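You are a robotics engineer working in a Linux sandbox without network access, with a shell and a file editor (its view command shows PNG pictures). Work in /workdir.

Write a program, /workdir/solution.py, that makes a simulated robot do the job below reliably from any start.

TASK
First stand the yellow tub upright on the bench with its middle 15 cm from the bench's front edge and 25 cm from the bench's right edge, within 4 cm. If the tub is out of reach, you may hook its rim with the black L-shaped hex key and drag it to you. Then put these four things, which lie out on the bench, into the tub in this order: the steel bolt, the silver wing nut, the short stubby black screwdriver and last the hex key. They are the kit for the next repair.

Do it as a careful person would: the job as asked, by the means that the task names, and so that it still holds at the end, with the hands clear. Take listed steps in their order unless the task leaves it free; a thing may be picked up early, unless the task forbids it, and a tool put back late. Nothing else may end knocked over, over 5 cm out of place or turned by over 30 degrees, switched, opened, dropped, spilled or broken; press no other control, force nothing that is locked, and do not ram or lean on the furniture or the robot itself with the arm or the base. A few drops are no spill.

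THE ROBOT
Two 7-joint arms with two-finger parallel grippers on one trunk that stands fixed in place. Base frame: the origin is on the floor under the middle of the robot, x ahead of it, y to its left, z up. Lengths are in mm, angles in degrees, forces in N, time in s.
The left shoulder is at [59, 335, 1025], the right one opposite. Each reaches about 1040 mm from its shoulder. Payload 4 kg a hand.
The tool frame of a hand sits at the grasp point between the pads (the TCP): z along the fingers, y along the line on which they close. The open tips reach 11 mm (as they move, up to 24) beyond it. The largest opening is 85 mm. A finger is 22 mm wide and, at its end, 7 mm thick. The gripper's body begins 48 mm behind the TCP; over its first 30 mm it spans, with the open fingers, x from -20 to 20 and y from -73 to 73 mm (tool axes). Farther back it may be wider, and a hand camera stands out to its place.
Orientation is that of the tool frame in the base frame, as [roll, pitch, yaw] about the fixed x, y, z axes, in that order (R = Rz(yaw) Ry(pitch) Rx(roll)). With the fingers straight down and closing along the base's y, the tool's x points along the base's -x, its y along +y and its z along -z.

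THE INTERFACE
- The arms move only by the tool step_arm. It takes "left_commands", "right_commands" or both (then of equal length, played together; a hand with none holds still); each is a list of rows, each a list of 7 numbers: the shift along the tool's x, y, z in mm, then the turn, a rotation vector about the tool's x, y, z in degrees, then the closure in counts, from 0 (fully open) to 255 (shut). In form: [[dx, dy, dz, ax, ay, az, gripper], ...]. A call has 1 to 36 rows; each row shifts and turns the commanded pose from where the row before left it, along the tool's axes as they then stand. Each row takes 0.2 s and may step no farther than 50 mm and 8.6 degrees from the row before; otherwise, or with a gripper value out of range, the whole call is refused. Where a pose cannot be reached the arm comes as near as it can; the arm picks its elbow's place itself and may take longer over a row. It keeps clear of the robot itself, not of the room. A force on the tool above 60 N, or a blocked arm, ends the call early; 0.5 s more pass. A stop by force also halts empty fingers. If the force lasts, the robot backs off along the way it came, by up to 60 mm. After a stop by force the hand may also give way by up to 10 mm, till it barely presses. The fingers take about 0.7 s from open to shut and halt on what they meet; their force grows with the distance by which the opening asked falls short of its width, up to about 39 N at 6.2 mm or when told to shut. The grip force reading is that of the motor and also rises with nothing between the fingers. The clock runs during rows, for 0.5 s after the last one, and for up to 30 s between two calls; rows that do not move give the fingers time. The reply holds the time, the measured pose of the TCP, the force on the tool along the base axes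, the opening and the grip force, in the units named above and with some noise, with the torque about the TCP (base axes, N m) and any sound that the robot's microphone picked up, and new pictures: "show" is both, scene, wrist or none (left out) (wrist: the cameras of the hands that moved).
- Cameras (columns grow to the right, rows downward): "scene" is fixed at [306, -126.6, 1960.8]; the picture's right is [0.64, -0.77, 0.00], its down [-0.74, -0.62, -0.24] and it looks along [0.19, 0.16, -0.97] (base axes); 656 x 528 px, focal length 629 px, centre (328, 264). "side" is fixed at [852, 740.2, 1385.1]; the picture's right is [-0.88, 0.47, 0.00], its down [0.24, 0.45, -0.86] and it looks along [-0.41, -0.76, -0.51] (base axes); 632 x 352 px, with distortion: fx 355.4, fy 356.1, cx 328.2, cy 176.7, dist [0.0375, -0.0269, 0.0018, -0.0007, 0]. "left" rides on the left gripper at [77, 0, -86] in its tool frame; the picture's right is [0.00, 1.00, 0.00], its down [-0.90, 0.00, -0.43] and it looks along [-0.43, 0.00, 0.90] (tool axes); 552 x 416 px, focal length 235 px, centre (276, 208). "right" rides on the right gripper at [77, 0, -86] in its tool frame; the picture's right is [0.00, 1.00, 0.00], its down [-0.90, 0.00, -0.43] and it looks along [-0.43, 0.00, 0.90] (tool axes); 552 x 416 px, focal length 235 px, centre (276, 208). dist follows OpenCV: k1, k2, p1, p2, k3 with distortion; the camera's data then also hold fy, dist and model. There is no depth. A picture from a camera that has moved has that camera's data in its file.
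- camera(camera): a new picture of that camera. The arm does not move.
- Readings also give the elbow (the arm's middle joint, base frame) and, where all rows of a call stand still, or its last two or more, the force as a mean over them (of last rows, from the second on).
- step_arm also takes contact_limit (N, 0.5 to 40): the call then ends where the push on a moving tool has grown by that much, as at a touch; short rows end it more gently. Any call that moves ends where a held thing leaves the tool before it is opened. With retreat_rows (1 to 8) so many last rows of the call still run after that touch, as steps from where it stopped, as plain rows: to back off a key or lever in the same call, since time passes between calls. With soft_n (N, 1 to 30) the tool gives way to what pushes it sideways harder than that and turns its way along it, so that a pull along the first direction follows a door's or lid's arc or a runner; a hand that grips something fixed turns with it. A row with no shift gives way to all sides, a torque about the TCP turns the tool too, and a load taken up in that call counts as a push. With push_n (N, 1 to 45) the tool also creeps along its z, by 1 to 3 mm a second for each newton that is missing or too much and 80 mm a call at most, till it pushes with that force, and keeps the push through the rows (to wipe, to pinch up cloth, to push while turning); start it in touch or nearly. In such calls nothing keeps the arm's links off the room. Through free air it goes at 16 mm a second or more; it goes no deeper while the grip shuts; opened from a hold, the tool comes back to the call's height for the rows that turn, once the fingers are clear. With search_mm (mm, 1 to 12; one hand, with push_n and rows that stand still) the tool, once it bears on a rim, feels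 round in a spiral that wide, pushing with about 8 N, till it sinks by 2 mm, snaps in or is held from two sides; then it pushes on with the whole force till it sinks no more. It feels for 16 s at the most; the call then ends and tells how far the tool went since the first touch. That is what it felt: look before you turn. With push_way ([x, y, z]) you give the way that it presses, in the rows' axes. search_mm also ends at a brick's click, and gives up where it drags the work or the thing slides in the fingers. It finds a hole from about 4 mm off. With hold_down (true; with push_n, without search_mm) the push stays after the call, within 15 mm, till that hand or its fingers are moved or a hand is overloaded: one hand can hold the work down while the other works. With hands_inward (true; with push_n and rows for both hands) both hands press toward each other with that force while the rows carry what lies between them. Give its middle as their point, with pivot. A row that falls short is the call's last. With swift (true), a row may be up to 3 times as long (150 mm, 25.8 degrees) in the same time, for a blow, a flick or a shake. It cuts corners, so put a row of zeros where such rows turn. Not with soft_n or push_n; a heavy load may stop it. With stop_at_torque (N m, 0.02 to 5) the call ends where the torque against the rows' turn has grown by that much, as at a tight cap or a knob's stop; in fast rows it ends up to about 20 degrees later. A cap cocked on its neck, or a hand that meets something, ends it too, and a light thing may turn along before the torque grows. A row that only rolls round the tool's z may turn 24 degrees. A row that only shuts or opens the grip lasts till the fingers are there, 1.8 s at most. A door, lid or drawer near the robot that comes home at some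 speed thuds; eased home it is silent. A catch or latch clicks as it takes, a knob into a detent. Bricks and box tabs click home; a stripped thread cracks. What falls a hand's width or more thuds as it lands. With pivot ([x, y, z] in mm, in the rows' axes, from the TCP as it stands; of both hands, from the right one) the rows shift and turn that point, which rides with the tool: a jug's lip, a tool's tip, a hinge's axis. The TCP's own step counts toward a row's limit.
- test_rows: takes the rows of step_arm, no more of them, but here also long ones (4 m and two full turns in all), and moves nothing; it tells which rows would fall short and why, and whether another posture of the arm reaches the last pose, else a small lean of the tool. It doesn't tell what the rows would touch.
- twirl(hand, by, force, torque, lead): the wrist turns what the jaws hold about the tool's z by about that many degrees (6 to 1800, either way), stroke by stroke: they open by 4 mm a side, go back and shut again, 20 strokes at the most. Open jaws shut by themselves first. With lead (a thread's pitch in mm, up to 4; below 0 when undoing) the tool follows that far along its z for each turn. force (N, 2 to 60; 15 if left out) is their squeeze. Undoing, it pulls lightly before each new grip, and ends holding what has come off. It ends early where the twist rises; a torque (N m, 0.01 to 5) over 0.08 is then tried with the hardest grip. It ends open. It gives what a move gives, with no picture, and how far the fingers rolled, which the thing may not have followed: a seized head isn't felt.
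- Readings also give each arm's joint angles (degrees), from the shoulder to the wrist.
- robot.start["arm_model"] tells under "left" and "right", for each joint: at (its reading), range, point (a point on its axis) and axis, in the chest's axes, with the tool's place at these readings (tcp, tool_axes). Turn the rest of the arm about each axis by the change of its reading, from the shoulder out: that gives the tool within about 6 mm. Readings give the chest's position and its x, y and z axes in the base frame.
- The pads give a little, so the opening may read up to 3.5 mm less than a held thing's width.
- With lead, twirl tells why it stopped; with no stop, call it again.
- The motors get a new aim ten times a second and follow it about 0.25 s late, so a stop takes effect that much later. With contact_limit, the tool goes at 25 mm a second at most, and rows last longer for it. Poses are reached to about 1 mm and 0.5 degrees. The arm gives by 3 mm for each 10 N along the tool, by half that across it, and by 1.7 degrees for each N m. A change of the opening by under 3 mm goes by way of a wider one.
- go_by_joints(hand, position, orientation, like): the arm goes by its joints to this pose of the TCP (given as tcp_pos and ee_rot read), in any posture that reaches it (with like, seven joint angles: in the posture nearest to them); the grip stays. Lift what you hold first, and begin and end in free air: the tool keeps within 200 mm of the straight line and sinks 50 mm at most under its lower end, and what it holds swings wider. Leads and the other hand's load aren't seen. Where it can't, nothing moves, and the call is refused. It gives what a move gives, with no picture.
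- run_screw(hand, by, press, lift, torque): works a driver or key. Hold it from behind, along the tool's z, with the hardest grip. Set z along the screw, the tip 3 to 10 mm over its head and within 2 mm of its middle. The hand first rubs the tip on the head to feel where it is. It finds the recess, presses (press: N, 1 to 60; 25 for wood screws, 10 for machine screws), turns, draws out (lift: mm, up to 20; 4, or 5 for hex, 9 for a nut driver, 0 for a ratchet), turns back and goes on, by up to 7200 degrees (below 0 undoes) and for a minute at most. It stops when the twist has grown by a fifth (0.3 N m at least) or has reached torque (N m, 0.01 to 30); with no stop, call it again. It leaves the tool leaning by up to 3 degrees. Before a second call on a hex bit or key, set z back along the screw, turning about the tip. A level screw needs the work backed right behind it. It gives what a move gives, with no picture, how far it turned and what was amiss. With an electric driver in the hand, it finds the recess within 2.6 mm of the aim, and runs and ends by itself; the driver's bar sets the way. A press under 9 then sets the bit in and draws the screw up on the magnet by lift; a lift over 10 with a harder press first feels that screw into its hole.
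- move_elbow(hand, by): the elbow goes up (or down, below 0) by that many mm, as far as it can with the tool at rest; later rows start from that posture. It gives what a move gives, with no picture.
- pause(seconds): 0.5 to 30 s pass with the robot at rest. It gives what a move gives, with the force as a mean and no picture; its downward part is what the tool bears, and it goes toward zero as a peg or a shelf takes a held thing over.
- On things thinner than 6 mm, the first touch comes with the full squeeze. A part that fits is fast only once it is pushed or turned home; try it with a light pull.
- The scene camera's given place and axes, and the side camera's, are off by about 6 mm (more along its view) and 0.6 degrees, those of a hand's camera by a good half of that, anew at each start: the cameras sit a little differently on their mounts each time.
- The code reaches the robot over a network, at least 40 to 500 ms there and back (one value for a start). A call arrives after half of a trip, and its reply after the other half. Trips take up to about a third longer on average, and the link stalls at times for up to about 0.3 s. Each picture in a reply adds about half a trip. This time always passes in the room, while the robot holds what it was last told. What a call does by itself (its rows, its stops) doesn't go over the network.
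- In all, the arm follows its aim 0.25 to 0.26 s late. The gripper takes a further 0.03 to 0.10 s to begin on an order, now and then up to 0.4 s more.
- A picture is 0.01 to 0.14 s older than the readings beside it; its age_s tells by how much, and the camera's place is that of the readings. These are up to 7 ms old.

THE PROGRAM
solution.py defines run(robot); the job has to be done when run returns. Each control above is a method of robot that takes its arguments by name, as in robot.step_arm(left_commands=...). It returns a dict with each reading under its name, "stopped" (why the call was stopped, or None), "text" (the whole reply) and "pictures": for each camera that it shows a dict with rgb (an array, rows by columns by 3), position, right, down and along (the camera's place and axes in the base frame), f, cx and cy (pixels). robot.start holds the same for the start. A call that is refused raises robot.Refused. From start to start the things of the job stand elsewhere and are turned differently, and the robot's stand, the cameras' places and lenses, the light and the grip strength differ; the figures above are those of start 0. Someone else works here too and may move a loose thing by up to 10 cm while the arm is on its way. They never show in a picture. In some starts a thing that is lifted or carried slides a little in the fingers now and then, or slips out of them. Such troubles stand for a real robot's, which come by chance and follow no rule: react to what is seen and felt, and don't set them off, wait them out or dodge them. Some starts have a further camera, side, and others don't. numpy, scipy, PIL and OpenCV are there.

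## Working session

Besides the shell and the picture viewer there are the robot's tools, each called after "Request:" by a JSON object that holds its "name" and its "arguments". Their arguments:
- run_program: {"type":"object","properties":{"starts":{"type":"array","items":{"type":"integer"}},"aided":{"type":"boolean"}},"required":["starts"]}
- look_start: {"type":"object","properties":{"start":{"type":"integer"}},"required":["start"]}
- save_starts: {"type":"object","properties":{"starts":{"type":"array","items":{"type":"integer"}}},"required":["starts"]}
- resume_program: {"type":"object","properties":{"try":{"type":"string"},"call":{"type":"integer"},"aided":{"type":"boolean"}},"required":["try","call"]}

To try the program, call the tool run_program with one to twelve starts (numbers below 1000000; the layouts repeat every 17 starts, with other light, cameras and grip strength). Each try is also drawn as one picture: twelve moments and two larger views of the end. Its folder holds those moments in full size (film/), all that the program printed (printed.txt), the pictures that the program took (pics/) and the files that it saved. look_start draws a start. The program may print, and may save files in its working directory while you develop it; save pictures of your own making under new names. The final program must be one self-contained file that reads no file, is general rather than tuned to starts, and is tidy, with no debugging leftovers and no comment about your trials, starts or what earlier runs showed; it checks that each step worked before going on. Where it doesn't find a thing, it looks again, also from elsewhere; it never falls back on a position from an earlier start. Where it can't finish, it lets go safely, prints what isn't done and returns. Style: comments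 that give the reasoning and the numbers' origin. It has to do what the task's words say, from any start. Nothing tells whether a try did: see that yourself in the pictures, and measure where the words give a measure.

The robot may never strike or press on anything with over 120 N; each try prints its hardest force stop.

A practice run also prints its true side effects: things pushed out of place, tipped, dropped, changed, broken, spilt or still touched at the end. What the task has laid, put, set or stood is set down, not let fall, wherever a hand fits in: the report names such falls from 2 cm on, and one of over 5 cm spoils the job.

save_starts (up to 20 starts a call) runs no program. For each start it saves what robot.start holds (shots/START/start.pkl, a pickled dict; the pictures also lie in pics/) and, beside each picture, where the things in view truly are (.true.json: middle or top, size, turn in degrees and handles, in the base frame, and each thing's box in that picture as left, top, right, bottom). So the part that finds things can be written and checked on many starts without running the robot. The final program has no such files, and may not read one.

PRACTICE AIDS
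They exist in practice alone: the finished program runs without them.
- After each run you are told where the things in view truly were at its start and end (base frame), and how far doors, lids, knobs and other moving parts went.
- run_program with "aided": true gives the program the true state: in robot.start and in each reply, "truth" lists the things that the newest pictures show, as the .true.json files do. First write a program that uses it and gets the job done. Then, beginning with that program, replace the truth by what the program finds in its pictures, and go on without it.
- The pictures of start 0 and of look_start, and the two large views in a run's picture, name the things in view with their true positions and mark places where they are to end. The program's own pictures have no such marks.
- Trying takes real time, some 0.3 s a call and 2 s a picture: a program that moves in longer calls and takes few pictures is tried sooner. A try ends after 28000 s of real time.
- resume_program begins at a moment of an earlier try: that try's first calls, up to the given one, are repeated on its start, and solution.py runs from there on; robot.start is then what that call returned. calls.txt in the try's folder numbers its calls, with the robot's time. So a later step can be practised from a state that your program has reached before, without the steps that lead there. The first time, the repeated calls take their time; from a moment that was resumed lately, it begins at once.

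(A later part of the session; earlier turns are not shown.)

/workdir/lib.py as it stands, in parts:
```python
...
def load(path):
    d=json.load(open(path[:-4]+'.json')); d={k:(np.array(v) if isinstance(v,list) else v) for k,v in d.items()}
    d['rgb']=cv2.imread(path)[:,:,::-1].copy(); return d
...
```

```bash
cd /workdir; cat src/b_bench.py src/c_tub.py
```

```text
# ---------------------------------------------------------------------------------------------- the bench
# The bench's frame has its origin at the front right corner, x into the bench and y along the front edge.

TRUNK_PLATE = box((-130, 180), (-485, 485), (660, 780))  # the plate under the arms has edges like a bench's


def edge_marks(view, frame, xs, ys):
    """How clearly (0 to 1) an edge runs along a frame's y, and along its x, at each point of a lattice."""
    points = at_z(frame.to_base(lattice(xs, ys)), BENCH_Z)
    seen = shrink(view.shows(points), 3)
    slope_y, slope_x = np.abs(np.gradient(blur(view.sample(view.log_grey, points), 0.8)))
    marks = []
    for across, along, window in ((slope_x, slope_y, (1, 5)), (slope_y, slope_x, (5, 1))):
        # Only the crest of a slope counts, so soft shadows leave no mark. Bench and floor are so alike that
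        # a crest of 1.5 % must count in full.
        crest = (across - ndimage.minimum_filter(across, window)) * (across >= ndimage.maximum_filter(across, window))
        marks.append(np.clip((crest - 2 * along) / 0.015, 0, 1) * seen)
    return ndimage.maximum_filter1d(marks[0], 3, 1), ndimage.maximum_filter1d(marks[1], 3, 0)


def guess_corners(view, tub):
    """Up to four likely bench frames, the best first: two long edges at right angles with the tub inside."""
    def mean_ahead(marks, length, axis):
        return ndimage.uniform_filter1d(marks, length // step, axis, mode="constant", origin=-(length // step // 2))

    step = 5
    xs, ys = np.arange(-760, 400, step), np.arange(-600, 900, step)
    guesses = []
    for yaw in np.arange(-60, 60.1, 1.0):
        frame = Frame(*tub, yaw)
        front, right = edge_marks(view, frame, xs, ys)
        between_robot_and_tub = (xs > frame.to_local([0, 0])[0] + 100) & (xs < -50)
        score = mean_ahead(front, 800, 0) * mean_ahead(right, 450, 1) * between_robot_and_tub * (ys < 0)[:, None]
        peaks = np.argwhere((score == ndimage.maximum_filter(score, 9)) & (score > 0.4 * score.max()))
        guesses += [(score[i, j], Frame(*frame.to_base([xs[j], ys[i]]), yaw)) for i, j in peaks]
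    kept = []
    for _, frame in sorted(guesses, key=lambda guess: -guess[0]):
        if len(kept) < 4 and all(distance(frame.xy, other.xy) > 35 for other in kept):
            kept.append(frame)
    return kept


def refine_corner(views, guess):
    """The bench frame that hand views show near a guess, and the length seen of its less clear edge.

    The scene camera's error puts a guess up to 30 mm and 1.5 degrees off. An edge that is not at the bench's
    height lies elsewhere in each view, and so finds no support here.
    """
    step = 2
    xs, ys = np.arange(-40, 330, step), np.arange(-40, 450, step)
    near = slice(0, 80 // step)
    fits = []
    for turn in np.arange(-2.5, 2.6, 0.25):
        frame = replace(guess, yaw=guess.yaw + turn)
        marks = [edge_marks(view, frame, xs, ys) for view in views]
        front = ndimage.gaussian_filter1d(np.mean([m[0][:, near].sum(0) for m in marks], 0), 0.7) * step
        right = ndimage.gaussian_filter1d(np.mean([m[1][near].sum(1) for m in marks], 0), 0.7) * step
        corner = Frame(*frame.to_base([xs[front.argmax()], ys[right.argmax()]]), frame.yaw)
        fits.append((front.max() + right.max(), corner, min(front.max(), right.max())))
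    return max(fits, key=lambda fit: fit[0])[1:]


# ---------------------------------------------------------------------------------------------- the tub
# The tub's frame has its origin at the middle and x toward the end with the notch and the label.

TUB_OUTSIDE = np.array([78.5, 49.0])  # half sizes at the rim
TUB_INSIDE = np.array([75.0, 46.0])
TUB_HEIGHT, TUB_FLOOR = 70.0, 3.5
NOTCH_HALF_WIDTH, NOTCH_HEIGHT = 37.0, 40.0
TUB_CORNERS = np.vstack([box((-78.5, 78.5), (-49, 49), [BENCH_Z + TUB_HEIGHT]), box((-76, 76), (-47, 47), [BENCH_Z])])
TUB_CELLS = lattice(np.arange(-80, 81), np.arange(-50, 51))  # the 1 mm lattice on which its contents are kept


def tub_blob(view):
    """The largest yellow area, with the pieces that things in front of it cut off; None if there is none."""
    count, labels, stats, _ = cv2.connectedComponentsWithStats(grow(view.yellow, 2).astype(np.uint8))
    areas = stats[1:, cv2.CC_STAT_AREA]
    if count < 2 or areas.max() < 300:  # the whole tub covers 1000 px or more even for the scene camera
        return None
    return view.yellow & np.isin(labels, 1 + np.flatnonzero(areas > 0.2 * areas.max()))


def fit_tub(view, before=None):
    """The frame of an upright tub that best explains the yellow outline, and the misfit in mm.

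    The outline is the same after half a turn, so the turn nearest to the frame `before` is chosen.
    """
    blob = tub_blob(view)
    if blob is None:
        return None, np.inf
    contour = np.vstack(cv2.findContours(blob.astype(np.uint8), cv2.RETR_EXTERNAL, cv2.CHAIN_APPROX_NONE)[0])[:, 0]
    # Dents (notch, contents) and the cuts by the fingers or the picture's border are not the tub's outline.
    uncut = ndimage.binary_erosion(view.clear, iterations=3)[contour[:, 1], contour[:, 0]]
    contour = contour.astype(float)
    outline = contour[uncut & (hull_gap(contour, contour) > -2.5)]
    if len(outline) < 40:
        return None, np.inf
    middle = view.on_plane(np.argwhere(blob).mean(0)[::-1], BENCH_Z + TUB_HEIGHT / 2)

    def misses(pose):
        return hull_gap(view.pixels(Frame(*pose).to_base(TUB_CORNERS)), outline) + 0.5  # pixel middles lie inside

    fit = min((optimize.least_squares(misses, [*middle[:2], yaw], loss="soft_l1") for yaw in range(0, 180, 30)),
              key=lambda fit: fit.cost)
    x, y, yaw = fit.x
    if before is not None and abs(wrap(yaw - before.yaw)) > 90:
        yaw += 180
    pixel = np.linalg.norm(view.eye - (x, y, BENCH_Z + TUB_HEIGHT)) / view.focal
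    return Frame(x, y, wrap(yaw)), np.percentile(np.abs(fit.fun), 75) * pixel


def with_notch_ahead(view, tub):
    """Of the two end walls in a view from above, the one with less yellow in its upper part has the notch."""
    wall = box([77.5], np.arange(-30, 31, 3), BENCH_Z + np.arange(NOTCH_HEIGHT + 5, TUB_HEIGHT - 2, 2))[None]
    ahead, behind = (view.sample(view.yellow, tub.to_base(wall * (end, 1, 1))).mean() for end in (1, -1))
    return tub if ahead < behind else replace(tub, yaw=wrap(tub.yaw + 180))


def tub_contents(view, tub):
    """The cells of the tub's floor that are covered, from a view straight down into it."""
    red, _, blue = np.moveaxis(blur(view.sample(view.rgb, at_z(tub.to_base(TUB_CELLS), BENCH_Z + 12)), 0.7), 2, 0)
    floor = (np.abs(TUB_CELLS) < TUB_INSIDE - 1).all(-1)
    # A shadow keeps the yellow's share of blue, while steel and black plastic have far more of it.
    blueness = (blue + 1) / (red + 1)
    foreign = (blueness > np.percentile(blueness[floor], 35) + 0.2) | (red < 0.17 * np.percentile(red[floor], 65))
    return grow(shrink(foreign & floor, 1), 1)
```

```bash
cd /workdir; cat src/d_things.py src/e_hand.py
```

```text
# ---------------------------------------------------------------------------------------------- the things

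@dataclass(frozen=True)
class Grip:
    """A way to hold a thing. `angle` is that of the fingers' flat sides; they close across it."""
    x: float
    y: float
    angle: float
    width: float  # of the thing between the pads
    cost: float = 0.0


@dataclass(frozen=True)
class Kind:
    """A thing as it lies on the bench, in its own frame. All sizes are measured in close top views of it."""
    name: str
    body: tuple  # strokes (x0, y0, x1, y1, width, height of the underside)
    looks: tuple  # strokes (x0, y0, x1, y1, width, log of the brightness against the bench), painted in order
    plane: float  # the height at which it looks like that from all sides
    filter: tuple  # (sigma, share): this share of what is broader than sigma is taken out before comparing
    sure: float  # likeness that the thing exceeds in a close look, and that no other thing on the bench reaches
    grips: tuple
    tips: float  # the fingertips' height while they grip
    home: tuple  # where in the tub it is drawn to, so that room is left for what follows; y either way
    turns: int = 360  # the turn after which it looks the same again
    flips: tuple = (1,)


# A bright thread between dark flanks. The head is too faint to tell the ends apart, so both count as wide.
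BOLT = Kind("bolt", body=((-24, 0, 24, 0, 10, 0), (-24, -4, -24, 4, 10, 0), (24, -4, 24, 4, 10, 0)),
            looks=((-19, 0, 19, 0, 21, -0.4), (-24, 0, 24, 0, 7, 0.25)), plane=10, filter=(5, 0.8), sure=0.63,
            grips=(Grip(0, 0, 0, 10), Grip(0, 0, 90, 57, 8)), tips=0.8, home=(75, 0), turns=180)
# A black hole in a bright ring. The wings are too thin to count here; see wing_direction.
NUT = Kind("wing nut", body=((0, 0, 0, 0, 14, 0), (-17, 0, 17, 0, 4, 5)),
           looks=((0, 0, 0, 0, 26, -0.2), (0, 0, 0, 0, 19, -0.4), (0, 0, 0, 0, 12.5, 0.2), (0, 0, 0, 0, 6.5, -1.4)),
           plane=10, filter=(4, 1.0), sure=0.6,
           grips=(Grip(0, 0, 0, 12.5), Grip(0, 0, 90, 38, 8)), tips=0.8, home=(75, 0), turns=1)
# It is taken by the shaft, because with the handle between them the fingers would not reach the tub's floor.
SCREWDRIVER = Kind("screwdriver", body=((-32, 0, -26, 0, 34, 0), (-20, 0, -9, 0, 26, 3), (0, 0, 43, 0, 6, 13)),
                   looks=((-36, -5, -27, -5, 24, -0.8), (-36, 5, -27, 5, 24, -0.8), (-36, 0, -9, 0, 26, -0.75),
                          (-1, -7, -1, 7, 12, -0.6), (10, 0, 30, 0, 11, -0.2), (8, 0, 29, 0, 4, 0.1),
                          (34, 0, 42, 0, 6, -1.4)),
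                   plane=16, filter=(3, 0.72), sure=0.58,
                   grips=(Grip(18, 0, 0, 6), Grip(-28, 0, 0, 34, 8)), tips=8, home=(-75, 46))
# Its centre of mass is beside x = 12 of the long leg. Being 7 mm flat, it needs the tips right on the bench.
KEY_LEGS = ((-53, 0, 43, 0, 7.5), (43, 0, 50, 3, 7.5), (50, 3, 53, 10, 7.5), (53, 10, 53, 35, 7.5))
KEY = Kind("hex key", body=tuple(leg + (0,) for leg in KEY_LEGS), looks=tuple(leg + (-1.5,) for leg in KEY_LEGS),
           plane=5, filter=(4, 1.0), sure=0.65,
           grips=(Grip(14, 0, 0, 8.5), Grip(-8, 0, 0, 8.5, 4), Grip(53, 27, 90, 8.5, 8)), tips=0, home=(0, 0),
           flips=(1, -1))
KIT = (BOLT, NUT, SCREWDRIVER, KEY)


def body_gap(kind, points):
    return np.min([stroke_gap(stroke, points) for stroke in kind.body], 0)


def underside(kind):
    """Points (x, y, z) 3 mm apart under a thing that lies on the bench."""
    points = lattice(np.arange(-60, 61, 3), np.arange(-42, 43, 3)).reshape(-1, 2)
    return np.vstack([at_z(points[stroke_gap(stroke, points) < 0], BENCH_Z + stroke[5]) for stroke in kind.body])


class Patch:
    """A square top view of the bench. `shade` is the log of the brightness against the bare bench around."""

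    def __init__(self, view, bench, centre, half, height, step):
        self.step = step
        span = np.arange(-half, half + step / 2, step)
        self.points = lattice(centre[0] + span, centre[1] + span)
        points = at_z(self.points, BENCH_Z + height)
        on_bench = (bench.to_local(view.on_plane(view.pixels(points), BENCH_Z))[..., :2] > 3).all(-1)
        self.usable = view.shows(points) & on_bench & ~self.tub_in(view, points)
        rgb, grey = view.sample(view.rgb, points), view.sample(view.log_grey, points)
        colour = np.log(rgb + 25) - np.log(rgb + 25).mean(2, keepdims=True)
        if self.usable.any():
            grey -= np.median(grey[self.usable])
            colour -= np.median(colour[self.usable], 0)
        # The bare bench is the median over 84 mm, of which even the screwdriver fills only a quarter.
        coarse = cv2.resize(grey * self.usable, None, fx=step / 4, fy=step / 4, interpolation=cv2.INTER_AREA)
        level = cv2.medianBlur(np.clip(coarse * 80 + 128, 0, 255).astype(np.uint8), 21).astype(np.float32)
        shade = (grey - (cv2.resize(level, grey.shape) - 128) / 80) * self.usable
        # Bright areas wider than any of the steel things are mirror images of the lamps.
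        glare = grow(shrink(shade > 0.13, 6 / step), 10 / step)
        self.shade = np.clip(shade, -1.5, np.where(glare, 0, 0.5)).astype(np.float32)
        self.tint = np.maximum(np.linalg.norm(blur(colour, 1), axis=2) - 0.12, 0) * self.usable

    @staticmethod
    def tub_in(view, points):
        """Where the tub, with its label and contents, hides the points."""
        blob = tub_blob(view)
        hidden = np.zeros(view.clear.shape, np.uint8)
        if blob is not None:
            cv2.fillConvexPoly(hidden, cv2.convexHull(np.argwhere(blob)[:, ::-1].astype(np.int32)), 1)
        return view.sample(grow(hidden, 3), points) > 0


@functools.lru_cache(maxsize=None)
def template(kind, yaw, flip, step):
    """A thing's looks on a lattice, filtered like the picture, and the area in which nothing else should be."""
    margin = 14  # wide enough to take in the lead behind a plug
    size = max(np.hypot(*stroke[i:i + 2]) + stroke[4] / 2 + margin for stroke in kind.looks for i in (0, 2)) // step
    span = np.arange(-size, size + 1) * step
    points = Frame(0, 0, yaw, flip).to_local(lattice(span, span))
    shade, near = np.zeros(points.shape[:2]), np.zeros(points.shape[:2], bool)
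    for stroke in kind.looks:
        gap = stroke_gap(stroke, points)
        shade += (stroke[5] - shade) * np.clip(0.5 - gap / step, 0, 1)
        near |= gap < margin
    shade = blur(shade, 1)
    return (shade - kind.filter[1] * blur(shade, kind.filter[0] / step)) * near, near.astype(np.float32)


def likeness(patch, kind, yaws, flips):
    """For each point of a patch: how like the thing it is there (1 at most), and with which yaw and flip."""
    def correlate(image, kernel):
        return cv2.filter2D(image, -1, kernel, borderType=cv2.BORDER_CONSTANT)

    usable, (sigma, share) = patch.usable.astype(np.float32), kind.filter
    broad = blur(patch.shade, sigma / patch.step) / np.maximum(blur(usable, sigma / patch.step), 0.2)
    detail = (patch.shade - share * broad) * usable
    energy = (detail ** 2 + 4 * patch.tint ** 2).astype(np.float32)  # none of the things has a colour
    best, turn = np.full(detail.shape, -1.0), np.zeros((*detail.shape, 2))
    for yaw, flip in itertools.product(yaws, flips):
        shade, near = template(kind, round(yaw) % 360, flip, patch.step)
        # Hidden parts are only partly excused, else any sliver at the rim of the view would match.
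        expected = 0.7 * correlate(usable, shade ** 2) + 0.3 * np.sum(shade ** 2)
        score = 2 * correlate(detail, shade) / (correlate(energy, near) + expected)
        turn[score > best] = yaw, flip
        best = np.maximum(best, score)
    return best, turn


def sightings(view, bench, kind, centre, half, step, count=1, like=None):
    """The best matches within `half` of a centre as (likeness, frame); with `like`, only turned about like it."""
    patch = Patch(view, bench, centre, half + 70, kind.plane, step)  # 70 is more than half of any thing
    if like is None:
        score, turn = likeness(patch, kind, range(0, kind.turns, 9), kind.flips)
    else:
        score, turn = likeness(patch, kind, like.yaw + np.arange(-8, 9, 2) * (kind.turns > 1), [like.flip])
    score[np.abs(patch.points - centre[:2]).max(-1) > half] = -1
    found = []
    for _ in range(count):
        peak = np.unravel_index(score.argmax(), score.shape)
        found.append((float(score[peak]), Frame(*patch.points[peak], turn[peak][0], int(turn[peak][1]))))
        score[np.linalg.norm(patch.points - patch.points[peak], axis=-1) < 40] = -1
    return found


def wing_direction(view, nut):
    """The yaw at which two thin lines leave the nut's ring, rising as the wings' upper edges do."""
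    radii = np.concatenate([np.arange(-18, -8.9, 0.5), np.arange(9, 18.1, 0.5)])
    edges = at_z(lattice(radii, (-2.5, 0, 2.5)), BENCH_Z + np.interp(np.abs(radii), (6, 17), (11, 19)))

    def ridge(yaw):
        left, middle, right = view.sample(view.log_grey, replace(nut, yaw=yaw).to_base(edges))
        return np.mean(2 * middle - left - right - np.abs(left - right))

    return max(range(0, 180, 3), key=ridge)


# ---------------------------------------------------------------------------------------------- the hands

SHOULDERS = {"left": np.array([59, 335, 1025.0]), "right": np.array([59, -335, 1025.0])}
UPPER_ARM, FOREARM, WRIST_TO_TCP = 420.8, 314.3, 309.5  # between the joints of the robot's arm model
CAMERA = np.array([77, 0, -86.0])  # in the tool frame
FINGERS_DOWN = Rotation.from_euler("x", 180, degrees=True)
OPEN = 85
TRAVEL_Z = BENCH_Z + 135  # the tips then pass over the tallest thing on the bench, a fan of 102 mm
TOUCH = 3  # N, some five times the force reading's noise


@dataclass(frozen=True)
class Pose:
    """A pose of the TCP. With the fingers down, `yaw` points to the camera's side; `tilt` leans the fingers
    that way and `roll` to the left of it."""
    x: float
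    y: float
    z: float
    yaw: float
    tilt: float = 0.0
    roll: float = 0.0

    @property
    def position(self):
        return np.array([self.x, self.y, self.z], float)

    @property
    def rotation(self):
        return Rotation.from_euler("ZXY", [self.yaw, self.roll, -self.tilt], degrees=True) * FINGERS_DOWN

    @property
    def frame(self):
        return Frame(self.x, self.y, self.yaw)

    def to_base(self, points):
        return self.rotation.apply(np.array(points, float)) + self.position

    def leaning(self, points):
        """Points of the tool frame as offsets from the TCP, leaning as in this pose but at yaw 0."""
        return Pose(0, 0, 0, 0, self.tilt, self.roll).to_base(points)

    def with_point_at(self, point, place):
        """The same orientation, shifted so that a point of the tool frame comes to a place."""
        return Pose(*(np.asarray(place, float) - self.rotation.apply(np.array(point, float))),
                    self.yaw, self.tilt, self.roll)

    def at(self, z):
        return replace(self, z=z)


def twist(side, pose):
    """The yaw against the direction from the shoulder, which is about what the last joint has to turn."""
    return wrap(pose.yaw - heading(pose.position - SHOULDERS[side]))


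def in_reach(side, pose):
    fingers = pose.rotation.apply([0, 0, 1.0])
    wrist = pose.position - WRIST_TO_TCP * fingers - SHOULDERS[side]
    span = np.linalg.norm(wrist)
    # The elbow's range allows 228 to 735 mm; the last joint turns 175 degrees either way, the one before 120.
    if not 250 < span < 715 or abs(twist(side, pose)) > 140:
        return False
    slope = np.arcsin(wrist[2] / span) - np.arccos((span ** 2 + FOREARM ** 2 - UPPER_ARM ** 2) / (2 * span * FOREARM))
    forearm = np.array([*unit(heading(wrist)) * np.cos(slope), np.sin(slope)])
    return forearm @ fingers > np.cos(np.radians(110))


def strain(side, pose):
    """A cost that keeps the arm away from the ends of its range: about 4 at either of them."""
    return (twist(side, pose) / 70) ** 2 + (distance(pose.position, SHOULDERS[side]) / 400) ** 2


def tip_reach(width):
    """How far the fingertips stand beyond the TCP. They swing on an arc, from 24 mm when shut to 11 when open."""
    return float(np.interp(width, (0, 20, 32, 50, 65, 75, 85), (24, 24, 23.3, 21.3, 18, 15, 11)))


def pad_box(width, side, margin=0.0):
    """The corners of a finger's end (22 by 7.5 by 37 mm) in the tool frame."""
    tip = tip_reach(width)
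    return box((-11 - margin, 11 + margin), side * (width / 2 + np.array([-margin, 7.5 + 3 * margin])),
               (tip - 37, tip + margin))


def finger_covers(width):
    """Boxes that hide the bench from the hand's camera: the two fingers' ends and all that is behind them."""
    tip = tip_reach(width)
    return [pad_box(width, -1, 2), pad_box(width, 1, 2), box((-90, 20), (-200, 200), (tip - 80, tip - 36))]


@functools.lru_cache(maxsize=None)
def hand_points(width):
    """Points in the tool frame on every part of the hand that can meet something on the way down."""
    # A finger's outer side, as measured in pictures: how far out from the pad it is at which distance from the tip.
    out, back = (0, 7.5, 7.6, 16.5, 24.5, 31.5, 36.5, 41.5, 46.5, 52), (0, 0, 37, 41, 44, 49, 56, 62, 67, 80)
    tip, points = tip_reach(width), []
    for step in np.arange(0, len(out) - 0.9, 1 / 3):
        y, z = np.interp(step, range(len(out)), out), np.interp(step, range(len(out)), back)
        thick = 11 if z < 37 else 18
        points.append(box(np.linspace(-thick, thick, 7), np.array([-1, 1]) * min(width / 2 + y, 73), [tip - z]))
    points.append(box(np.linspace(-20, 20, 7), np.linspace(-40, 40, 13), [-48]))  # the gripper's body
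    points.append(box(np.linspace(-45, 95, 20), np.linspace(-45, 45, 13), [-72]))  # the wrist and the camera
    return np.vstack(points)


def camera_offset(view, brightest, pose):
    """By how much a hand's camera sits off its given place (along its own axes), or None if that is not clear.

    The open fingers are at a known place, and at about the distance at which things are grasped. In the
    brightest value that each pixel has had they stand dark against whatever was behind them.
    """
    drawn, found = [], []
    for side in (-1, 1):
        corners = view.pixels(pose.to_base(pad_box(OPEN, side) - (2, 0, 1.5)))  # less its rounded edges
        model = np.ones(brightest.shape, np.float32)
        cv2.fillConvexPoly(model, cv2.convexHull((corners * 16).round().astype(np.int32)), 0, shift=4)
        tip = pose.to_base([0, side * OPEN / 2, tip_reach(OPEN)])
        column, row = view.pixels(tip).round().astype(int)
        fit = cv2.matchTemplate(brightest[row - 42:row + 46, column - 34:column + 35],  # 20 px are 10 mm
                                blur(model, 1)[row - 22:row + 26, column - 14:column + 15], cv2.TM_CCOEFF_NORMED)
        _, score, _, peak = cv2.minMaxLoc(cv2.resize(fit, None, fx=5, fy=5, interpolation=cv2.INTER_CUBIC))
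        if score < 0.85:
            return None
        drawn.append(view.pixels(tip) - view.centre)
        found.append(drawn[-1] + (np.array(peak) - 2) / 5 - 20)
    depth = (tip - view.eye) @ view.axes[2]
    true_depth = depth * (drawn[1][0] - drawn[0][0]) / (found[1][0] - found[0][0])
    return np.array([*(np.mean(drawn, 0) * depth - np.mean(found, 0) * true_depth) / view.focal, depth - true_depth])


class Hand:
    def __init__(self, robot, side):
        self.robot, self.side = robot, side
        self.reading = robot.start
        self.closure = 0
        self.load = None
        self.parked = False
        self.brightest, self.offset = 0, np.zeros(3)
        self.calibrate(robot.start["pictures"][side])

    @property
    def width(self):
        return self.reading[f"{self.side}_gripper_width"]

    @property
    def pose(self):
        rotation = Rotation.from_euler("xyz", self.reading[f"{self.side}_ee_rot"], degrees=True)
        yaw, roll, tilt = (rotation * FINGERS_DOWN).as_euler("ZXY", degrees=True)
        return Pose(*self.reading[f"{self.side}_tcp_pos"], yaw, -tilt, roll)

    def calibrate(self, picture):
        if self.width > OPEN - 1:
            grey = np.asarray(picture["rgb"], np.float32).mean(2)
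            self.brightest = np.maximum(self.brightest, np.minimum(grey / np.median(grey[:len(grey) // 2]), 1))
            offset = camera_offset(View(picture), self.brightest, self.pose)
            self.offset = self.offset if offset is None else offset

    def look(self):
        picture = self.robot.camera(camera=self.side)["pictures"][self.side]
        self.calibrate(picture)
        return View(picture, [self.pose.to_base(cover) for cover in finger_covers(self.width)], self.offset)

    def play(self, rows, **options):
        """Runs rows in calls of 36 at most, and tells whether something stopped them."""
        for first in range(0, len(rows), 36):
            commands = [[*map(float, row), self.closure] for row in rows[first:first + 36]]
            self.reading = self.robot.step_arm(**{f"{self.side}_commands": commands}, **options)
            if self.load and self.width < self.load.width / 2:
                self.load = None
                raise Setback("the load slipped out of the fingers")
            if self.reading["stopped"]:
                return True
        return False

    def open_to(self, width):
        """Sets the opening; the table gives the closure counts at which these openings were read."""
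        closure = int(np.interp(width, (0, 11.2, 21.1, 42.6, 64.5, OPEN), (255, 220, 192, 128, 64, 0)))
        if closure != self.closure:
            self.closure, self.load = closure, None
            self.play([np.zeros(6)] * 3)

    def between(self, start, end, step):
        """Poses from after `start` up to `end`, no more than `step` mm and 7.5 degrees apart."""
        turn_from = twist(self.side, start)
        last_joint = self.reading[f"{self.side}_joint angles"][6] * (-1 if self.side == "left" else 1)
        if abs(turn_from) > 120 and turn_from * last_joint < 0 and start == self.pose:
            turn_from -= 360 * np.sign(turn_from)  # near half a turn, the joint tells which way it is wound
        # The yaw changes so that the last joint does not pass its end, even if that is the longer way round.
        swing = wrap(heading(end.position - SHOULDERS[self.side]) - heading(start.position - SHOULDERS[self.side]))
        turn = swing + twist(self.side, end) - turn_from
        leans = np.array([(start.tilt, start.roll), (end.tilt, end.roll)])
        if not self.load:  # an empty hand keeps its lean toward the room, for reach; a load has to stay level
            leans = np.array([Frame(0, 0, pose.yaw).to_base(lean) for pose, lean in zip((start, end), leans)])
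        angle = np.hypot(turn, np.linalg.norm(leans[1] - leans[0]))
        count = int(max(np.linalg.norm(end.position - start.position) / step, angle / 7.5)) + 1
        poses = []
        for share in np.linspace(0, 1, count + 1)[1:]:
            yaw, lean = start.yaw + share * turn, leans[0] + share * (leans[1] - leans[0])
            lean = lean if self.load else Frame(0, 0, yaw).to_local(lean)
            poses.append(Pose(*(start.position + share * (end.position - start.position)), yaw, *lean))
        return poses

    def move(self, waypoints, step=40, **options):
        """Goes through waypoints in straight lines, and tells whether something stopped it."""
        self.parked = False
        rows, last = [], self.pose
        for waypoint in waypoints:
            for pose in self.between(last, waypoint, step):
                back = last.rotation.inv()
                rows.append([*back.apply(pose.position - last.position), *(back * pose.rotation).as_rotvec(True)])
                last = pose
        return self.play(rows + [np.zeros(6)] * (0 if options else 2), **options)

    def go(self, waypoints, step=40):
        """Moves through free air. Rows count from the commanded pose, not from the measured one, which leaves
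        a few mm after a long way; a short second move takes them out."""
        goal = waypoints[-1]
        for tolerance in (1.2, 2.5, 5):
            if self.move(waypoints, step):
                raise Setback(f"the {self.side} arm was stopped: {self.reading['stopped']}")
            miss = np.linalg.norm(self.pose.position - goal.position)
            turn = np.degrees((self.pose.rotation.inv() * goal.rotation).magnitude())
            if max(miss, turn) < tolerance:
                return
            if max(miss, turn) > 15:
                break
            waypoints = [goal]
        raise Setback(f"the {self.side} arm did not reach its pose")

    def travel(self, goal):
        """Goes to a pose over everything that stands on the bench."""
        start = self.pose
        waypoints = [start.at(TRAVEL_Z)] if start.z < TRAVEL_Z - 5 else []
        self.go(waypoints + [goal.at(max(goal.z, TRAVEL_Z))] + ([goal] if goal.z < TRAVEL_Z else []))

    def lower(self, goal):
        """Goes down until the pose is reached or something is touched, and tells how far above it the hand is."""
        self.move([goal], contact_limit=TOUCH)
        return self.pose.z - goal.z

    def withdraw(self):
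        """Goes straight up, slowly, so that nothing close to the fingers is flicked away."""
        if self.pose.z < TRAVEL_Z - 5:
            self.move([self.pose.at(TRAVEL_Z)], step=15)

    def park(self):
        """Out to the side, clear of the other arm and of the scene camera's view."""
        if not self.parked:
            out = 1 if self.side == "left" else -1
            self.travel(Pose(300, out * 560, 1050, out * 43))
            self.parked = True
```

```bash
cd /workdir; cat solution.py; cat dev.py; cat t12.py
```

```text
import numpy as np, pickle, time
from scipy.spatial.transform import Rotation as Rot
SH={'left':np.array([59,335,1025.]),'right':np.array([59,-335,1025.])}
Z=800.
def wrap(a): return (a+180)%360-180
def rot(yaw,tilt=0): return Rot.from_euler('ZXY',[yaw,180,tilt],degrees=True)
def unit(a): return np.array([np.cos(np.radians(a)),np.sin(np.radians(a))])
def azim(h,p): return np.degrees(np.arctan2(p[1]-SH[h][1],p[0]-SH[h][0]))
def reach(h,p,yaw=0,tilt=0):
    z=rot(yaw,tilt).apply([0,0,1]); w=np.array(p)-309.5*z-SH[h]; d=np.linalg.norm(w)
    if not 280<d<715: return False
    el=np.arcsin(w[2]/d)-np.arccos((d*d+314.3**2-420.8**2)/(2*d*314.3))
    f=np.array([*(w[:2]/np.linalg.norm(w[:2])*np.cos(el)),np.sin(el)])
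    return np.degrees(np.arccos(f@z))<110
def counts(w): return int(np.clip(np.interp(w,[0,11.2,21.1,42.6,64.5,85],[255,220,192,128,64,0]),0,255))
def run(robot):
    r=robot.start; T={}; data=[]; G={'left':0,'right':0}; CMD={}
    def note(label):
        for t in r.get('truth',[]):
            if t.get('centre') and t['centre'][2]>980: continue
            if t['name'] in T and t.get('centre') and np.linalg.norm(np.subtract(t['centre'],T[t['name']]['centre']))>4 and t['name'] in ('parts tub','bolt','wing nut','stubby screwdriver','large hex key','pencil'): print('    truth moved',t['name'],T[t['name']]['centre'],'->',t['centre'],t.get('yaw'),t.get('tilt'),t.get('foot_top_z'))
            T[t['name']]=t
        for k,p in (r.get('pictures') or {}).items():
            data.append(dict(label=label,cam=k,pic=p,truth=dict(T),width=r.get(k+'_gripper_width'),tcp=r.get(k+'_tcp_pos'),rot=r.get(k+'_ee_rot')))
    note('start')
    def go(h,p,yaw,tilt=0,w=None,mm=40,show=None,label='',hold=2,**k):
        nonlocal r
        if w is not None: G[h]=counts(w)
        g=G[h]
        p=np.array(p,float)
        p0=np.array(r[h+'_tcp_pos']);R0=Rot.from_euler('xyz',r[h+'_ee_rot'],degrees=True)
        if h in CMD: p0,R0=CMD[h]
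        x=R0.apply([1,0,0]);y0=np.degrees(np.arctan2(x[1],x[0]));t0=np.degrees(np.arcsin(x[2]))
        rel0=wrap(y0-azim(h,p0)); q7=r[h+'_joint angles'][6]
        if abs(rel0)>120 and rel0*q7*(-1 if h=='left' else 1)<0: rel0-=360*np.sign(rel0)
        y0=azim(h,p0)+rel0; y1=azim(h,p)+wrap(yaw-azim(h,p))
        n=max(1,int(np.ceil(max(np.linalg.norm(p-p0)/mm,np.hypot(y1-y0,tilt-t0)/7.5))))
        rw=[];R=R0
        for i in range(1,n+1):
            R1=rot(y0+(y1-y0)*i/n,t0+(tilt-t0)*i/n)
            rw.append([*map(float,R.inv().apply((p-p0)/n)),*map(float,(R.inv()*R1).as_rotvec(degrees=True)),g]);R=R1
        if 'contact_limit' not in k: rw+=[[0]*6+[g]]*hold
        while rw:
            kw=dict(k)
            if show and len(rw)<=36: kw['show']=show
            r=robot.step_arm(**{h+'_commands':rw[:36]},**kw); rw=rw[36:]
            if r['stopped']: break
        if r['stopped'] or np.linalg.norm(p-r[h+'_tcp_pos'])>8: CMD.pop(h,None)
        else: CMD[h]=p,rot(y1,tilt)
        extra=[l for l in r['text'].split('\n') if not l.startswith(('time','left_','right_','chest','left joints','right joints','pictures'))]
        print(r['time'],label,h,p.round(),round(yaw),'->',r[h+'_tcp_pos'],'w',r[h+'_gripper_width'],r[h+'_finger_force'],r[h+'_wrist_force'],r.get(h+'_mean force'),[e[:60] if 'changed by as much' in e else e for e in extra])
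        note(label)
        return r['stopped']
    def park(h,**k):
        p=r[h+'_tcp_pos']; go(h,[p[0],p[1],max(p[2],960)],azim(h,p),label='up')
        s=1 if h=='left' else -1
        go(h,[300,s*560,1050],azim(h,[300,s*560]),w=85,label='park',**k)
    def C(n): return np.array(T[n]['centre'][:2])
    try:
        go('left',[420,330,1100],0,show='wrist',label='survey0')
        go('right',[420,-300,1100],0,show='wrist',label='survey0')
        # bench frame from the fixed clutter
        ang=T['pencil']['yaw']+4 if 'pencil' in T else 0
        ang=0 if abs(wrap(ang))<20 else -45
        u,v=unit(ang),unit(ang+90)
        corner=C('fan plug')-306*u-564*v
        B=lambda a,b: corner+a*u+b*v
        goal=B(150,250); print('goal',goal)
        for a,b in [(100,100),(300,150),(300,400),(100,400),(100,650),(300,650)]:
            p=[*B(a,b),1040]; h='right' if p[1]<30 else 'left'
            if a==100 and b==400 and h=='left' or (h=='left' and r['right_tcp_pos'][1]>-400): park('right')
            if h=='right' and r['left_tcp_pos'][1]<400: park('left')
            if reach(h,p): go(h,p,ang,show='wrist',label='survey')
        park('left'); park('right',show='both')
        # tub
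        h='right'; c=C('parts tub'); ty=T['parts tub']['yaw']-90
        best=None
        for side in (1,-1):
            for flip in (0,180):
                for tilt in range(0,45,5):
                    p=c+side*47.5*unit(ty+90); yaw=ty+flip
                    if reach(h,[*p,915],yaw,tilt) and abs(wrap(yaw-azim(h,p)))<110:
                        cost=tilt+np.linalg.norm(p-SH[h][:2])/50
                        if best is None or cost<best[0]: best=cost,side,flip,tilt
        _,side,flip,tilt=best; print('tub grasp',best)
        az=azim(h,c)
        for t in range(0,45,5):
            q=np.array([*c,1060])-rot(az,t).apply([60,0,-86])
            if reach(h,q,az,t): break
        go(h,q,az,t,show='wrist',label='tub look')
        for k in range(3):
            c=C('parts tub'); ty=T['parts tub']['yaw']-90
            p=c+side*47.5*unit(ty+90); yaw=ty+flip
            go(h,[*p,915],yaw,tilt,w=40,show='wrist',label='tub pre')
            if np.linalg.norm(c-C('parts tub'))<4: break
        go(h,[*p,864],yaw,tilt,contact_limit=4,label='tub down')
        go(h,[*p,864],yaw,tilt,w=0,hold=4,label='tub close')
        go(h,[*p,905],yaw,tilt,mm=15,label='tub lift',show='wrist')
        ty2=ang+90
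        if abs(wrap(ty2+flip-azim(h,goal)))>90: ty2+=180
        p2=goal+side*47.5*unit(ty2+90)+(12*u if np.linalg.norm(C('bolt')-goal)<120 else 0)
        go(h,[*p2,905],ty2+flip,tilt,mm=25,label='tub carry',show='wrist')
        go(h,[*p2,855],ty2+flip,tilt,contact_limit=3,label='tub set')
        go(h,r[h+'_tcp_pos'],ty2+flip,tilt,w=30,hold=3,label='tub open')
        go(h,[*p2,940],ty2+flip,tilt,label='tub up')
        az=azim(h,goal)
        go(h,[*(goal-50*unit(az)),990],az,w=85,show='wrist',label='tub check')
        print(T['parts tub'])
        last=h
        for n,gx,gy,w0,tip,slot in [('bolt',-3,0,30,1.5,(52,0,90)),('wing nut',0,0,34,2,(25,0,90)),('stubby screwdriver',17,0,30,9,(-5,3,-20)),('large hex key',10,-17.5,28,1.2,(-5,0,10))]:
          for attempt in range(4):
            c=C(n); tc=C('parts tub')
            h=min(SH,key=lambda h:max(np.linalg.norm(c-SH[h][:2]),np.linalg.norm(tc-SH[h][:2])))
            if h!=last: park(last)
            last=h
            az=azim(h,c)
            p=r[h+'_tcp_pos']; go(h,[p[0],p[1],930],azim(h,p),label='up')
            go(h,[*(c-40*unit(az)),930],az,w=85,show='wrist',label=n+' look')
            for k in range(3):
                c=C(n); y=T[n]['yaw']; p=c+gx*unit(y)+gy*unit(y+90)
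                if n=='large hex key':
                    hd=np.array(T[n]['handles'][0][:2]); p=c+gx*unit(y)+np.sign((hd-c)@unit(y+90))*17.5*unit(y+90)
                tc=C('parts tub'); ta=T['parts tub']['yaw']-90
                opts=[(max(abs(wrap(y+f-azim(h,p))),abs(wrap(ta+slot[2]+f+e-azim(h,tc)))),f,e) for f in (0,180) for e in ((0,180) if n in('bolt','wing nut') else (0,))]
                _,f,e=min(opts)
                go(h,[*p,900],y+f,w=85,show='wrist',label=n+' pre')
                if np.linalg.norm(c-C(n))<3: break
            go(h,[*p,850],y+f,w=w0,show='wrist',label=n+' low')
            go(h,[*p,Z+24+tip],y+f,contact_limit=3,label=n+' down')
            go(h,[*p,Z+24+tip],y+f,w=0,hold=4,label=n+' close')
            if r[h+'_gripper_width']<1.5: continue
            if go(h,[*p,Z+24+tip+85],y+f,mm=20,label=n+' lift',show='wrist'): continue
            q=tc+slot[0]*unit(ta)+slot[1]*unit(ta+90); yy=ta+slot[2]+f+e
            if go(h,[*q,Z+24+tip+85],yy,mm=25,label=n+' carry',show='wrist'): continue
            go(h,[*q,Z+24+tip-2],yy,contact_limit=2,label=n+' set')
            go(h,np.add(r[h+'_tcp_pos'],[0,0,1]),yy,w=r[h+'_gripper_width']+9,hold=3,label=n+' open',show='wrist')
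            go(h,[*q,920],yy,label=n+' out')
            az=azim(h,tc)
            go(h,[*(tc-60*unit(az)),980],az,w=85,show='wrist',label=n+' check')
            if np.linalg.norm(C(n)-C('parts tub'))<70: break
        park(last,show='both')
    finally:
        print('\n'*900)
        pickle.dump(data,open('data.pkl','wb'))
import glob,pickle,json,numpy as np,cv2,time,sys,re
import lib
_src=''.join(open(f).read() for f in sorted(glob.glob('/workdir/src/*.py')))
open('/workdir/_all.py','w').write(_src)
exec(compile(_src,'/workdir/_all.py','exec'))
def shot(s):
    d=pickle.load(open(f'/workdir/shots/{s}/start.pkl','rb')); th={}
    for f in glob.glob(f'/workdir/shots/{s}/pics/*.true.json'):
        for t in json.load(open(f))['things']:
            if t.get('centre') and t['centre'][2]>980: continue
            th.setdefault(t['name'],t)
    return d,th
CORNERS=[(310,-300)]*3+[(360,-300)]*2+[(410,-300),(410,-250),(360,-350),(360,-350),(360,-300),(410,-300),(310,-300),(360,-350),(410,-300),(360,-250),(360,-350),(78,-502)]
def true_bench(s): return Frame(*CORNERS[s%17],-45 if s%17==16 else 0)
def tool_of(d):
    R=Rotation.from_euler('xyz',d['rot'],degrees=True); p=np.array(d['tcp'])
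    return lambda q: R.apply(np.array(q,float))+p
def view_of(d,off=None):
    if d['cam']=='scene': return View(d['pic'],covers=[TRUNK_PLATE])
    t=tool_of(d)
    return View(d['pic'],[t(c) for c in finger_covers(d['width'])],(0,0,0) if off is None else off[d['start'],d['cam']])
NAMES={'bolt':'bolt','wing nut':'wing nut','screwdriver':'stubby screwdriver','hex key':'large hex key'}
def true_frame(kind,th):
    t=th.get(NAMES[kind.name])
    if t is None: return None
    f=Frame(*t['centre'][:2],t['yaw'])
    if kind is KEY:
        side=int(np.sign((np.array(t['handles'][0][:2])-t['centre'][:2])@unit(t['yaw']+90)))
        f=Frame(*f.to_base([0,17.5*side]),t['yaw'],-side)
    return f
from dev import *
D=pickle.load(open('set.pkl','rb')); OFF=pickle.load(open('off.pkl','rb'))
for s in range(14):
    S=[d for d in D if d['start']==s]; b=true_bench(s)
    sc=[d for d in S if d['cam']=='scene' and d['label']=='park'][0]; v=view_of(sc); tub,mis=fit_tub(v)
    G=guess_corners(v,tub.xy); V=[view_of(d,OFF) for d in S if d['cam']=='right' and d['label']=='survey'][:2]
    o=[]
    for g in G[:3]:
        c,sup=refine_corner(V,g); o.append((*b.to_local(c.xy).round().astype(int).tolist(),float(c.yaw-b.yaw),int(sup)))
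    print(s,round(mis,1),o)
    r=[]
    for d in S:
        for k in KIT:
            if d['label']==NAMES[k.name]+' look' and d['truth'][NAMES[k.name]]['centre'][2]<822:
                v=view_of(d,OFF); f=true_frame(k,d['truth']); (sc,m),(s2,_)=sightings(v,b,k,f.xy,90,1.5,2); (sc,m),=sightings(v,b,k,m.xy,5,1,like=m)
                if k is NUT: m=replace(m,yaw=wing_direction(v,m))
                dy=wrap(m.yaw-f.yaw) if k.turns==360 else wrap(2*(m.yaw-f.yaw))/2
                r.append((k.name[:4],round(sc,2),*f.to_local(m.xy).round().astype(int).tolist(),int(dy),m.flip*f.flip,round(s2,2)))
    print('   ',r)
    a=[]
    for d in [d for d in S if 'check' in d['label']][:5]:
        v=view_of(d,OFF); tub,mis=fit_tub(v)
        if tub: tub=with_notch_ahead(v,tub); a.append((int(tub_contents(v,tub).sum()),round(float(mis),1),int(wrap(tub.yaw+90-d['truth']['parts tub']['yaw']))))
    print('   ',a)
```

View /workdir/start0/pics/000_scene.png

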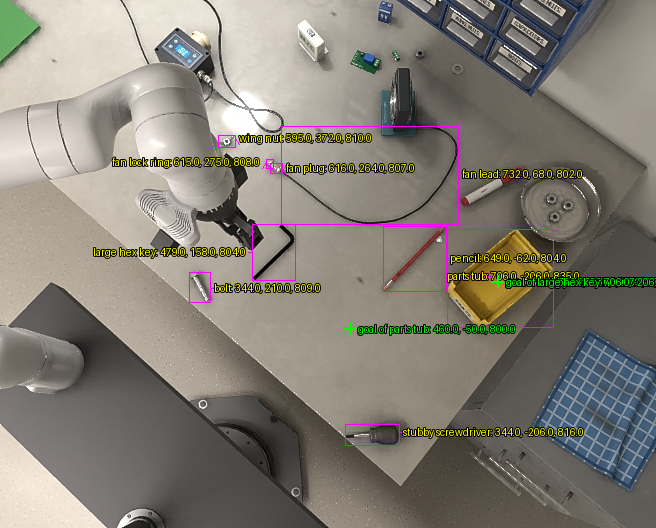

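```bash
cd /workdir; cat show.py; cat m2.py; cat lib.py | head -60; ls runs/007_start2 runs/007_start2/pics | head -30; python3 -c "
import pickle
d=pickle.load(open('shots/0/start.pkl','rb'))
for k,v in d.items():
    if k not in('pictures',): print(k,str(v)[:600])
import json,glob
print(open(glob.glob('shots/0/pics/*scene*.true.json')[0]).read()[:6000])
"
```

```text
import sys,pickle,cv2,numpy as np,re
out=sys.argv[1]; n=int(sys.argv[2]); sc=float(sys.argv[3]); pat=sys.argv[4]
ims=[]
for run in sys.argv[5:]:
    for i,d in enumerate(pickle.load(open(run+'/data.pkl','rb'))):
        if re.search(pat,d['label']+' '+d['cam']):
            im=cv2.resize(d['pic']['rgb'][:,:,::-1],None,fx=sc,fy=sc,interpolation=cv2.INTER_AREA)
            cv2.putText(im,f"{run.split('start')[-1]}:{i} {d['label']}",(5,18),0,0.55,(0,0,255),1); ims.append(im)
H=max(i.shape[0] for i in ims);W=max(i.shape[1] for i in ims)
M=np.zeros((H*((len(ims)+n-1)//n),W*n,3),np.uint8)
for k,i in enumerate(ims): M[k//n*H:k//n*H+i.shape[0],k%n*W:k%n*W+i.shape[1]]=i
cv2.imwrite(out,M)
import sys,cv2,numpy as np,os
out=sys.argv[1]; n=int(sys.argv[2]); sc=float(sys.argv[3]); fs=sys.argv[4:]
ims=[]
for f in fs:
    im=cv2.imread(f); im=cv2.resize(im,None,fx=sc,fy=sc,interpolation=cv2.INTER_CUBIC if sc>1 else cv2.INTER_AREA)
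    cv2.putText(im,os.path.basename(f)[:-4],(5,18),0,0.6,(0,0,255),2); ims.append(im)
H=max(i.shape[0] for i in ims);W=max(i.shape[1] for i in ims)
M=np.zeros((H*((len(ims)+n-1)//n),W*n,3),np.uint8)
for k,i in enumerate(ims): M[k//n*H:k//n*H+i.shape[0],k%n*W:k%n*W+i.shape[1]]=i
cv2.imwrite(out,M)
import numpy as np, cv2, json, pickle
def load(path):
    d=json.load(open(path[:-4]+'.json')); d={k:(np.array(v) if isinstance(v,list) else v) for k,v in d.items()}
    d['rgb']=cv2.imread(path)[:,:,::-1].copy(); return d
def proj(c,P):
    q=(np.asarray(P,float)-c['position'])@np.array([c['right'],c['down'],c['along']]).T
    return np.stack([c['f']*q[...,0]/q[...,2]+c['cx'],c['f']*q[...,1]/q[...,2]+c['cy']],-1)
def ray(c,uv):
    uv=np.asarray(uv,float)
    return (uv[...,:1]-c['cx'])/c['f']*c['right']+(uv[...,1:]-c['cy'])/c['f']*c['down']+c['along']
def back(c,uv,z):
    r=ray(c,uv); return c['position']+r*((z-c['position'][2])/r[...,2:])
def ortho(c,ctr,yaw,w,h,z,res):
    a=np.radians(yaw); X,Y=np.meshgrid(np.arange(-w/2,w/2,res),np.arange(-h/2,h/2,res))
    P=np.stack([ctr[0]+X*np.cos(a)+Y*np.sin(a),ctr[1]+X*np.sin(a)-Y*np.cos(a),X*0+z],-1)
    uv=(proj(c,P)-0.5).astype(np.float32)
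    return cv2.remap(c['rgb'],uv[...,0],uv[...,1],cv2.INTER_CUBIC)
def grid(im,res,step=10):
    im=im.copy();h,w=im.shape[:2];o=im.copy()
    for k in range(-30,31):
        cv2.line(o,(int(w/2+k*step/res),0),(int(w/2+k*step/res),h),(0,0,255) if k%5 else (255,0,0),1)
        cv2.line(o,(0,int(h/2+k*step/res)),(w,int(h/2+k*step/res)),(0,0,255) if k%5 else (255,0,0),1)
    return cv2.addWeighted(im,.75,o,.25,0)
def save(p,im): cv2.imwrite(p,im[:,:,::-1] if im.ndim==3 else im)
runs/007_start2:
calls.txt
data.pkl
film
film.png
pics
printed.txt
solution.py

runs/007_start2/pics:
000_left.json
000_left.png
000_right.json
000_right.png
000_scene.json
000_scene.png
000_side.json
000_side.png
001_left.json
001_left.png
003_right.json
003_right.png
007_right.json
007_right.png
009_right.json
009_right.png
013_left.json
013_left.png
017_left.json
017_left.png
stopped None
text time: 0.0
left_tcp_pos: [428.4, 166.9, 1101.7]
left_ee_rot: [-179.9, 0.1, 180.0]
left_wrist_force: [0.0, -0.1, -0.6]
left_ft_torque: [-0.01, 0.01, -0.04]
left_gripper_width: 85.4
left_finger_force: 0.0
left_joint angles: [-10.4, 17.7, -47.6, 81.1, 13.0, 86.8, 143.4]
left_elbow: [179.1, 360.7, 1426.7]
right_tcp_pos: [318.8, -565.7, 1164.5]
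right_ee_rot: [-180.0, 0.0, -180.0]
right_wrist_force: [0.7, -0.7, -0.5]
right_ft_torque: [-0.02, -0.02, 0.04]
right_gripper_width: 85.0
right_finger_force: 0.1
right_joint angles: [-15.6, 4.8, 30.4, 80.3, -2.4, 95.5, -134.3]
right_elbow: [94.8, -347.5, 1446.
time 0.0
left_tcp_pos [428.4, 166.9, 1101.7]
left_ee_rot [-179.9, 0.1, 180.0]
left_wrist_force [0.0, -0.1, -0.6]
left_ft_torque [-0.01, 0.01, -0.04]
left_gripper_width 85.4
left_finger_force 0.0
left_joint angles [-10.4, 17.7, -47.6, 81.1, 13.0, 86.8, 143.4]
left_elbow [179.1, 360.7, 1426.7]
right_tcp_pos [318.8, -565.7, 1164.5]
right_ee_rot [-180.0, 0.0, -180.0]
right_wrist_force [0.7, -0.7, -0.5]
right_ft_torque [-0.02, -0.02, 0.04]
right_gripper_width 85.0
right_finger_force 0.1
right_joint angles [-15.6, 4.8, 30.4, 80.3, -2.4, 95.5, -134.3]
right_elbow [94.8, -347.5, 1446.0]
chest position [-0.0, -0.1, 1024.8]
chest axes [[1.0, -0.0002, 0.0], [0.0002, 1.0, 0.0], [0.0, 0.0, 1.0]]
arm_model {'left': {'at': [-10.41, 17.68, -47.64, 81.1, 12.97, 86.77, 143.43], 'range': [[-175.0, 175.0], [-126.0, 126.0], [-175.0, 175.0], [2.0, 145.0], [-175.0, 175.0], [-117.0, 117.0], [-175.0, 175.0]], 'point': [[60.0, 330.0, -128.4], [59.0, 335.3, 0.0], [120.7, 353.1, 200.4], [179.9, 359.6, 402.3], [343.5, 230.6, 392.3], [428.3, 167.4, 386.5], [428.4, 167.1, 219.1]], 'axis': [[0.0, 0.0, -1.0], [-0.1808, 0.9835, 0.0], [0.2988, 0.0549, 0.9527], [0.5706, 0.7899, -0.2245], [0.8019, -0.5949, -0.0548], [0.5958, 0.8032, -0.0003], [0.001, -0.0012, -1.0]], 'slides': [False, False, False, False, False, False
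{"time_s": 0.0, "things": [{"name": "parts tub", "centre": [706.0, -206.0, 835.0], "size": [100.0, 160.0, 70.0], "yaw": -101.0, "tilt": 0, "foot_top_z": [800.0, 870.0], "handles": [[630.0, -192.0, 834.0]], "box": [447, 229, 553, 327]}, {"name": "bolt", "centre": [344.0, 210.0, 809.0], "size": [58.0, 20.0, 17.0], "yaw": -111.0, "tilt": 0, "foot_top_z": [800.0, 817.0], "box": [189, 272, 210, 302]}, {"name": "wing nut", "centre": [595.0, 372.0, 810.0], "size": [38.0, 12.0, 19.0], "yaw": 156.0, "tilt": 0, "foot_top_z": [800.0, 819.0], "box": [218, 135, 235, 147]}, {"name": "stubby screwdriver", "centre": [344.0, -206.0, 816.0], "size": [95.0, 36.0, 33.0], "yaw": 133.0, "tilt": 0, "foot_top_z": [800.0, 833.0], "handles": [[362.0, -225.0, 816.0]], "box": [345, 424, 399, 445]}, {"name": "large hex key", "centre": [479.0, 158.0, 804.0], "size": [114.0, 43.0, 7.0], "yaw": -4.0, "tilt": 0, "foot_top_z": [800.0, 807.0], "handles": [[466.0, 141.0, 804.0]], "box": [252, 224, 295, 280]}, {"name": "fan plug", "centre": [616.0, 264.0, 807.0], "size": [13.0, 14.0, 29.0], "yaw": 11.0, "tilt": 95, "foot_top_z": [796.0, 818.0], "box": [270, 163, 282, 173]}, {"name": "fan lock ring", "centre": [615.0, 275.0, 808.0], "handles": [[615.0, 275.0, 808.0]], "moves": "turns", "axis": [0.09, -0.99, -0.08], "pivot": [615.0, 280.0, 808.0], "now": 360.0, "shut_open": [0.0, 360.0], "box": [266, 159, 273, 168]}, {"name": "pencil", "centre": [649.0, -62.0, 804.0], "size": [172.0, 8.0, 8.0], "yaw": -4.0, "tilt": 0, "foot_top_z": [800.0, 808.0], "box": [383, 226, 446, 291]}, {"name": "fan lead", "centre": [732.0, 68.0, 802.0], "corners": [[894.0, 59.0, 803.0], [618.0, 252.0, 806.0], [628.0, 83.0, 802.0], [854.0, 0.0, 802.0]], "top_z": 806.0, "box": [281, 126, 458, 224]}]}
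```

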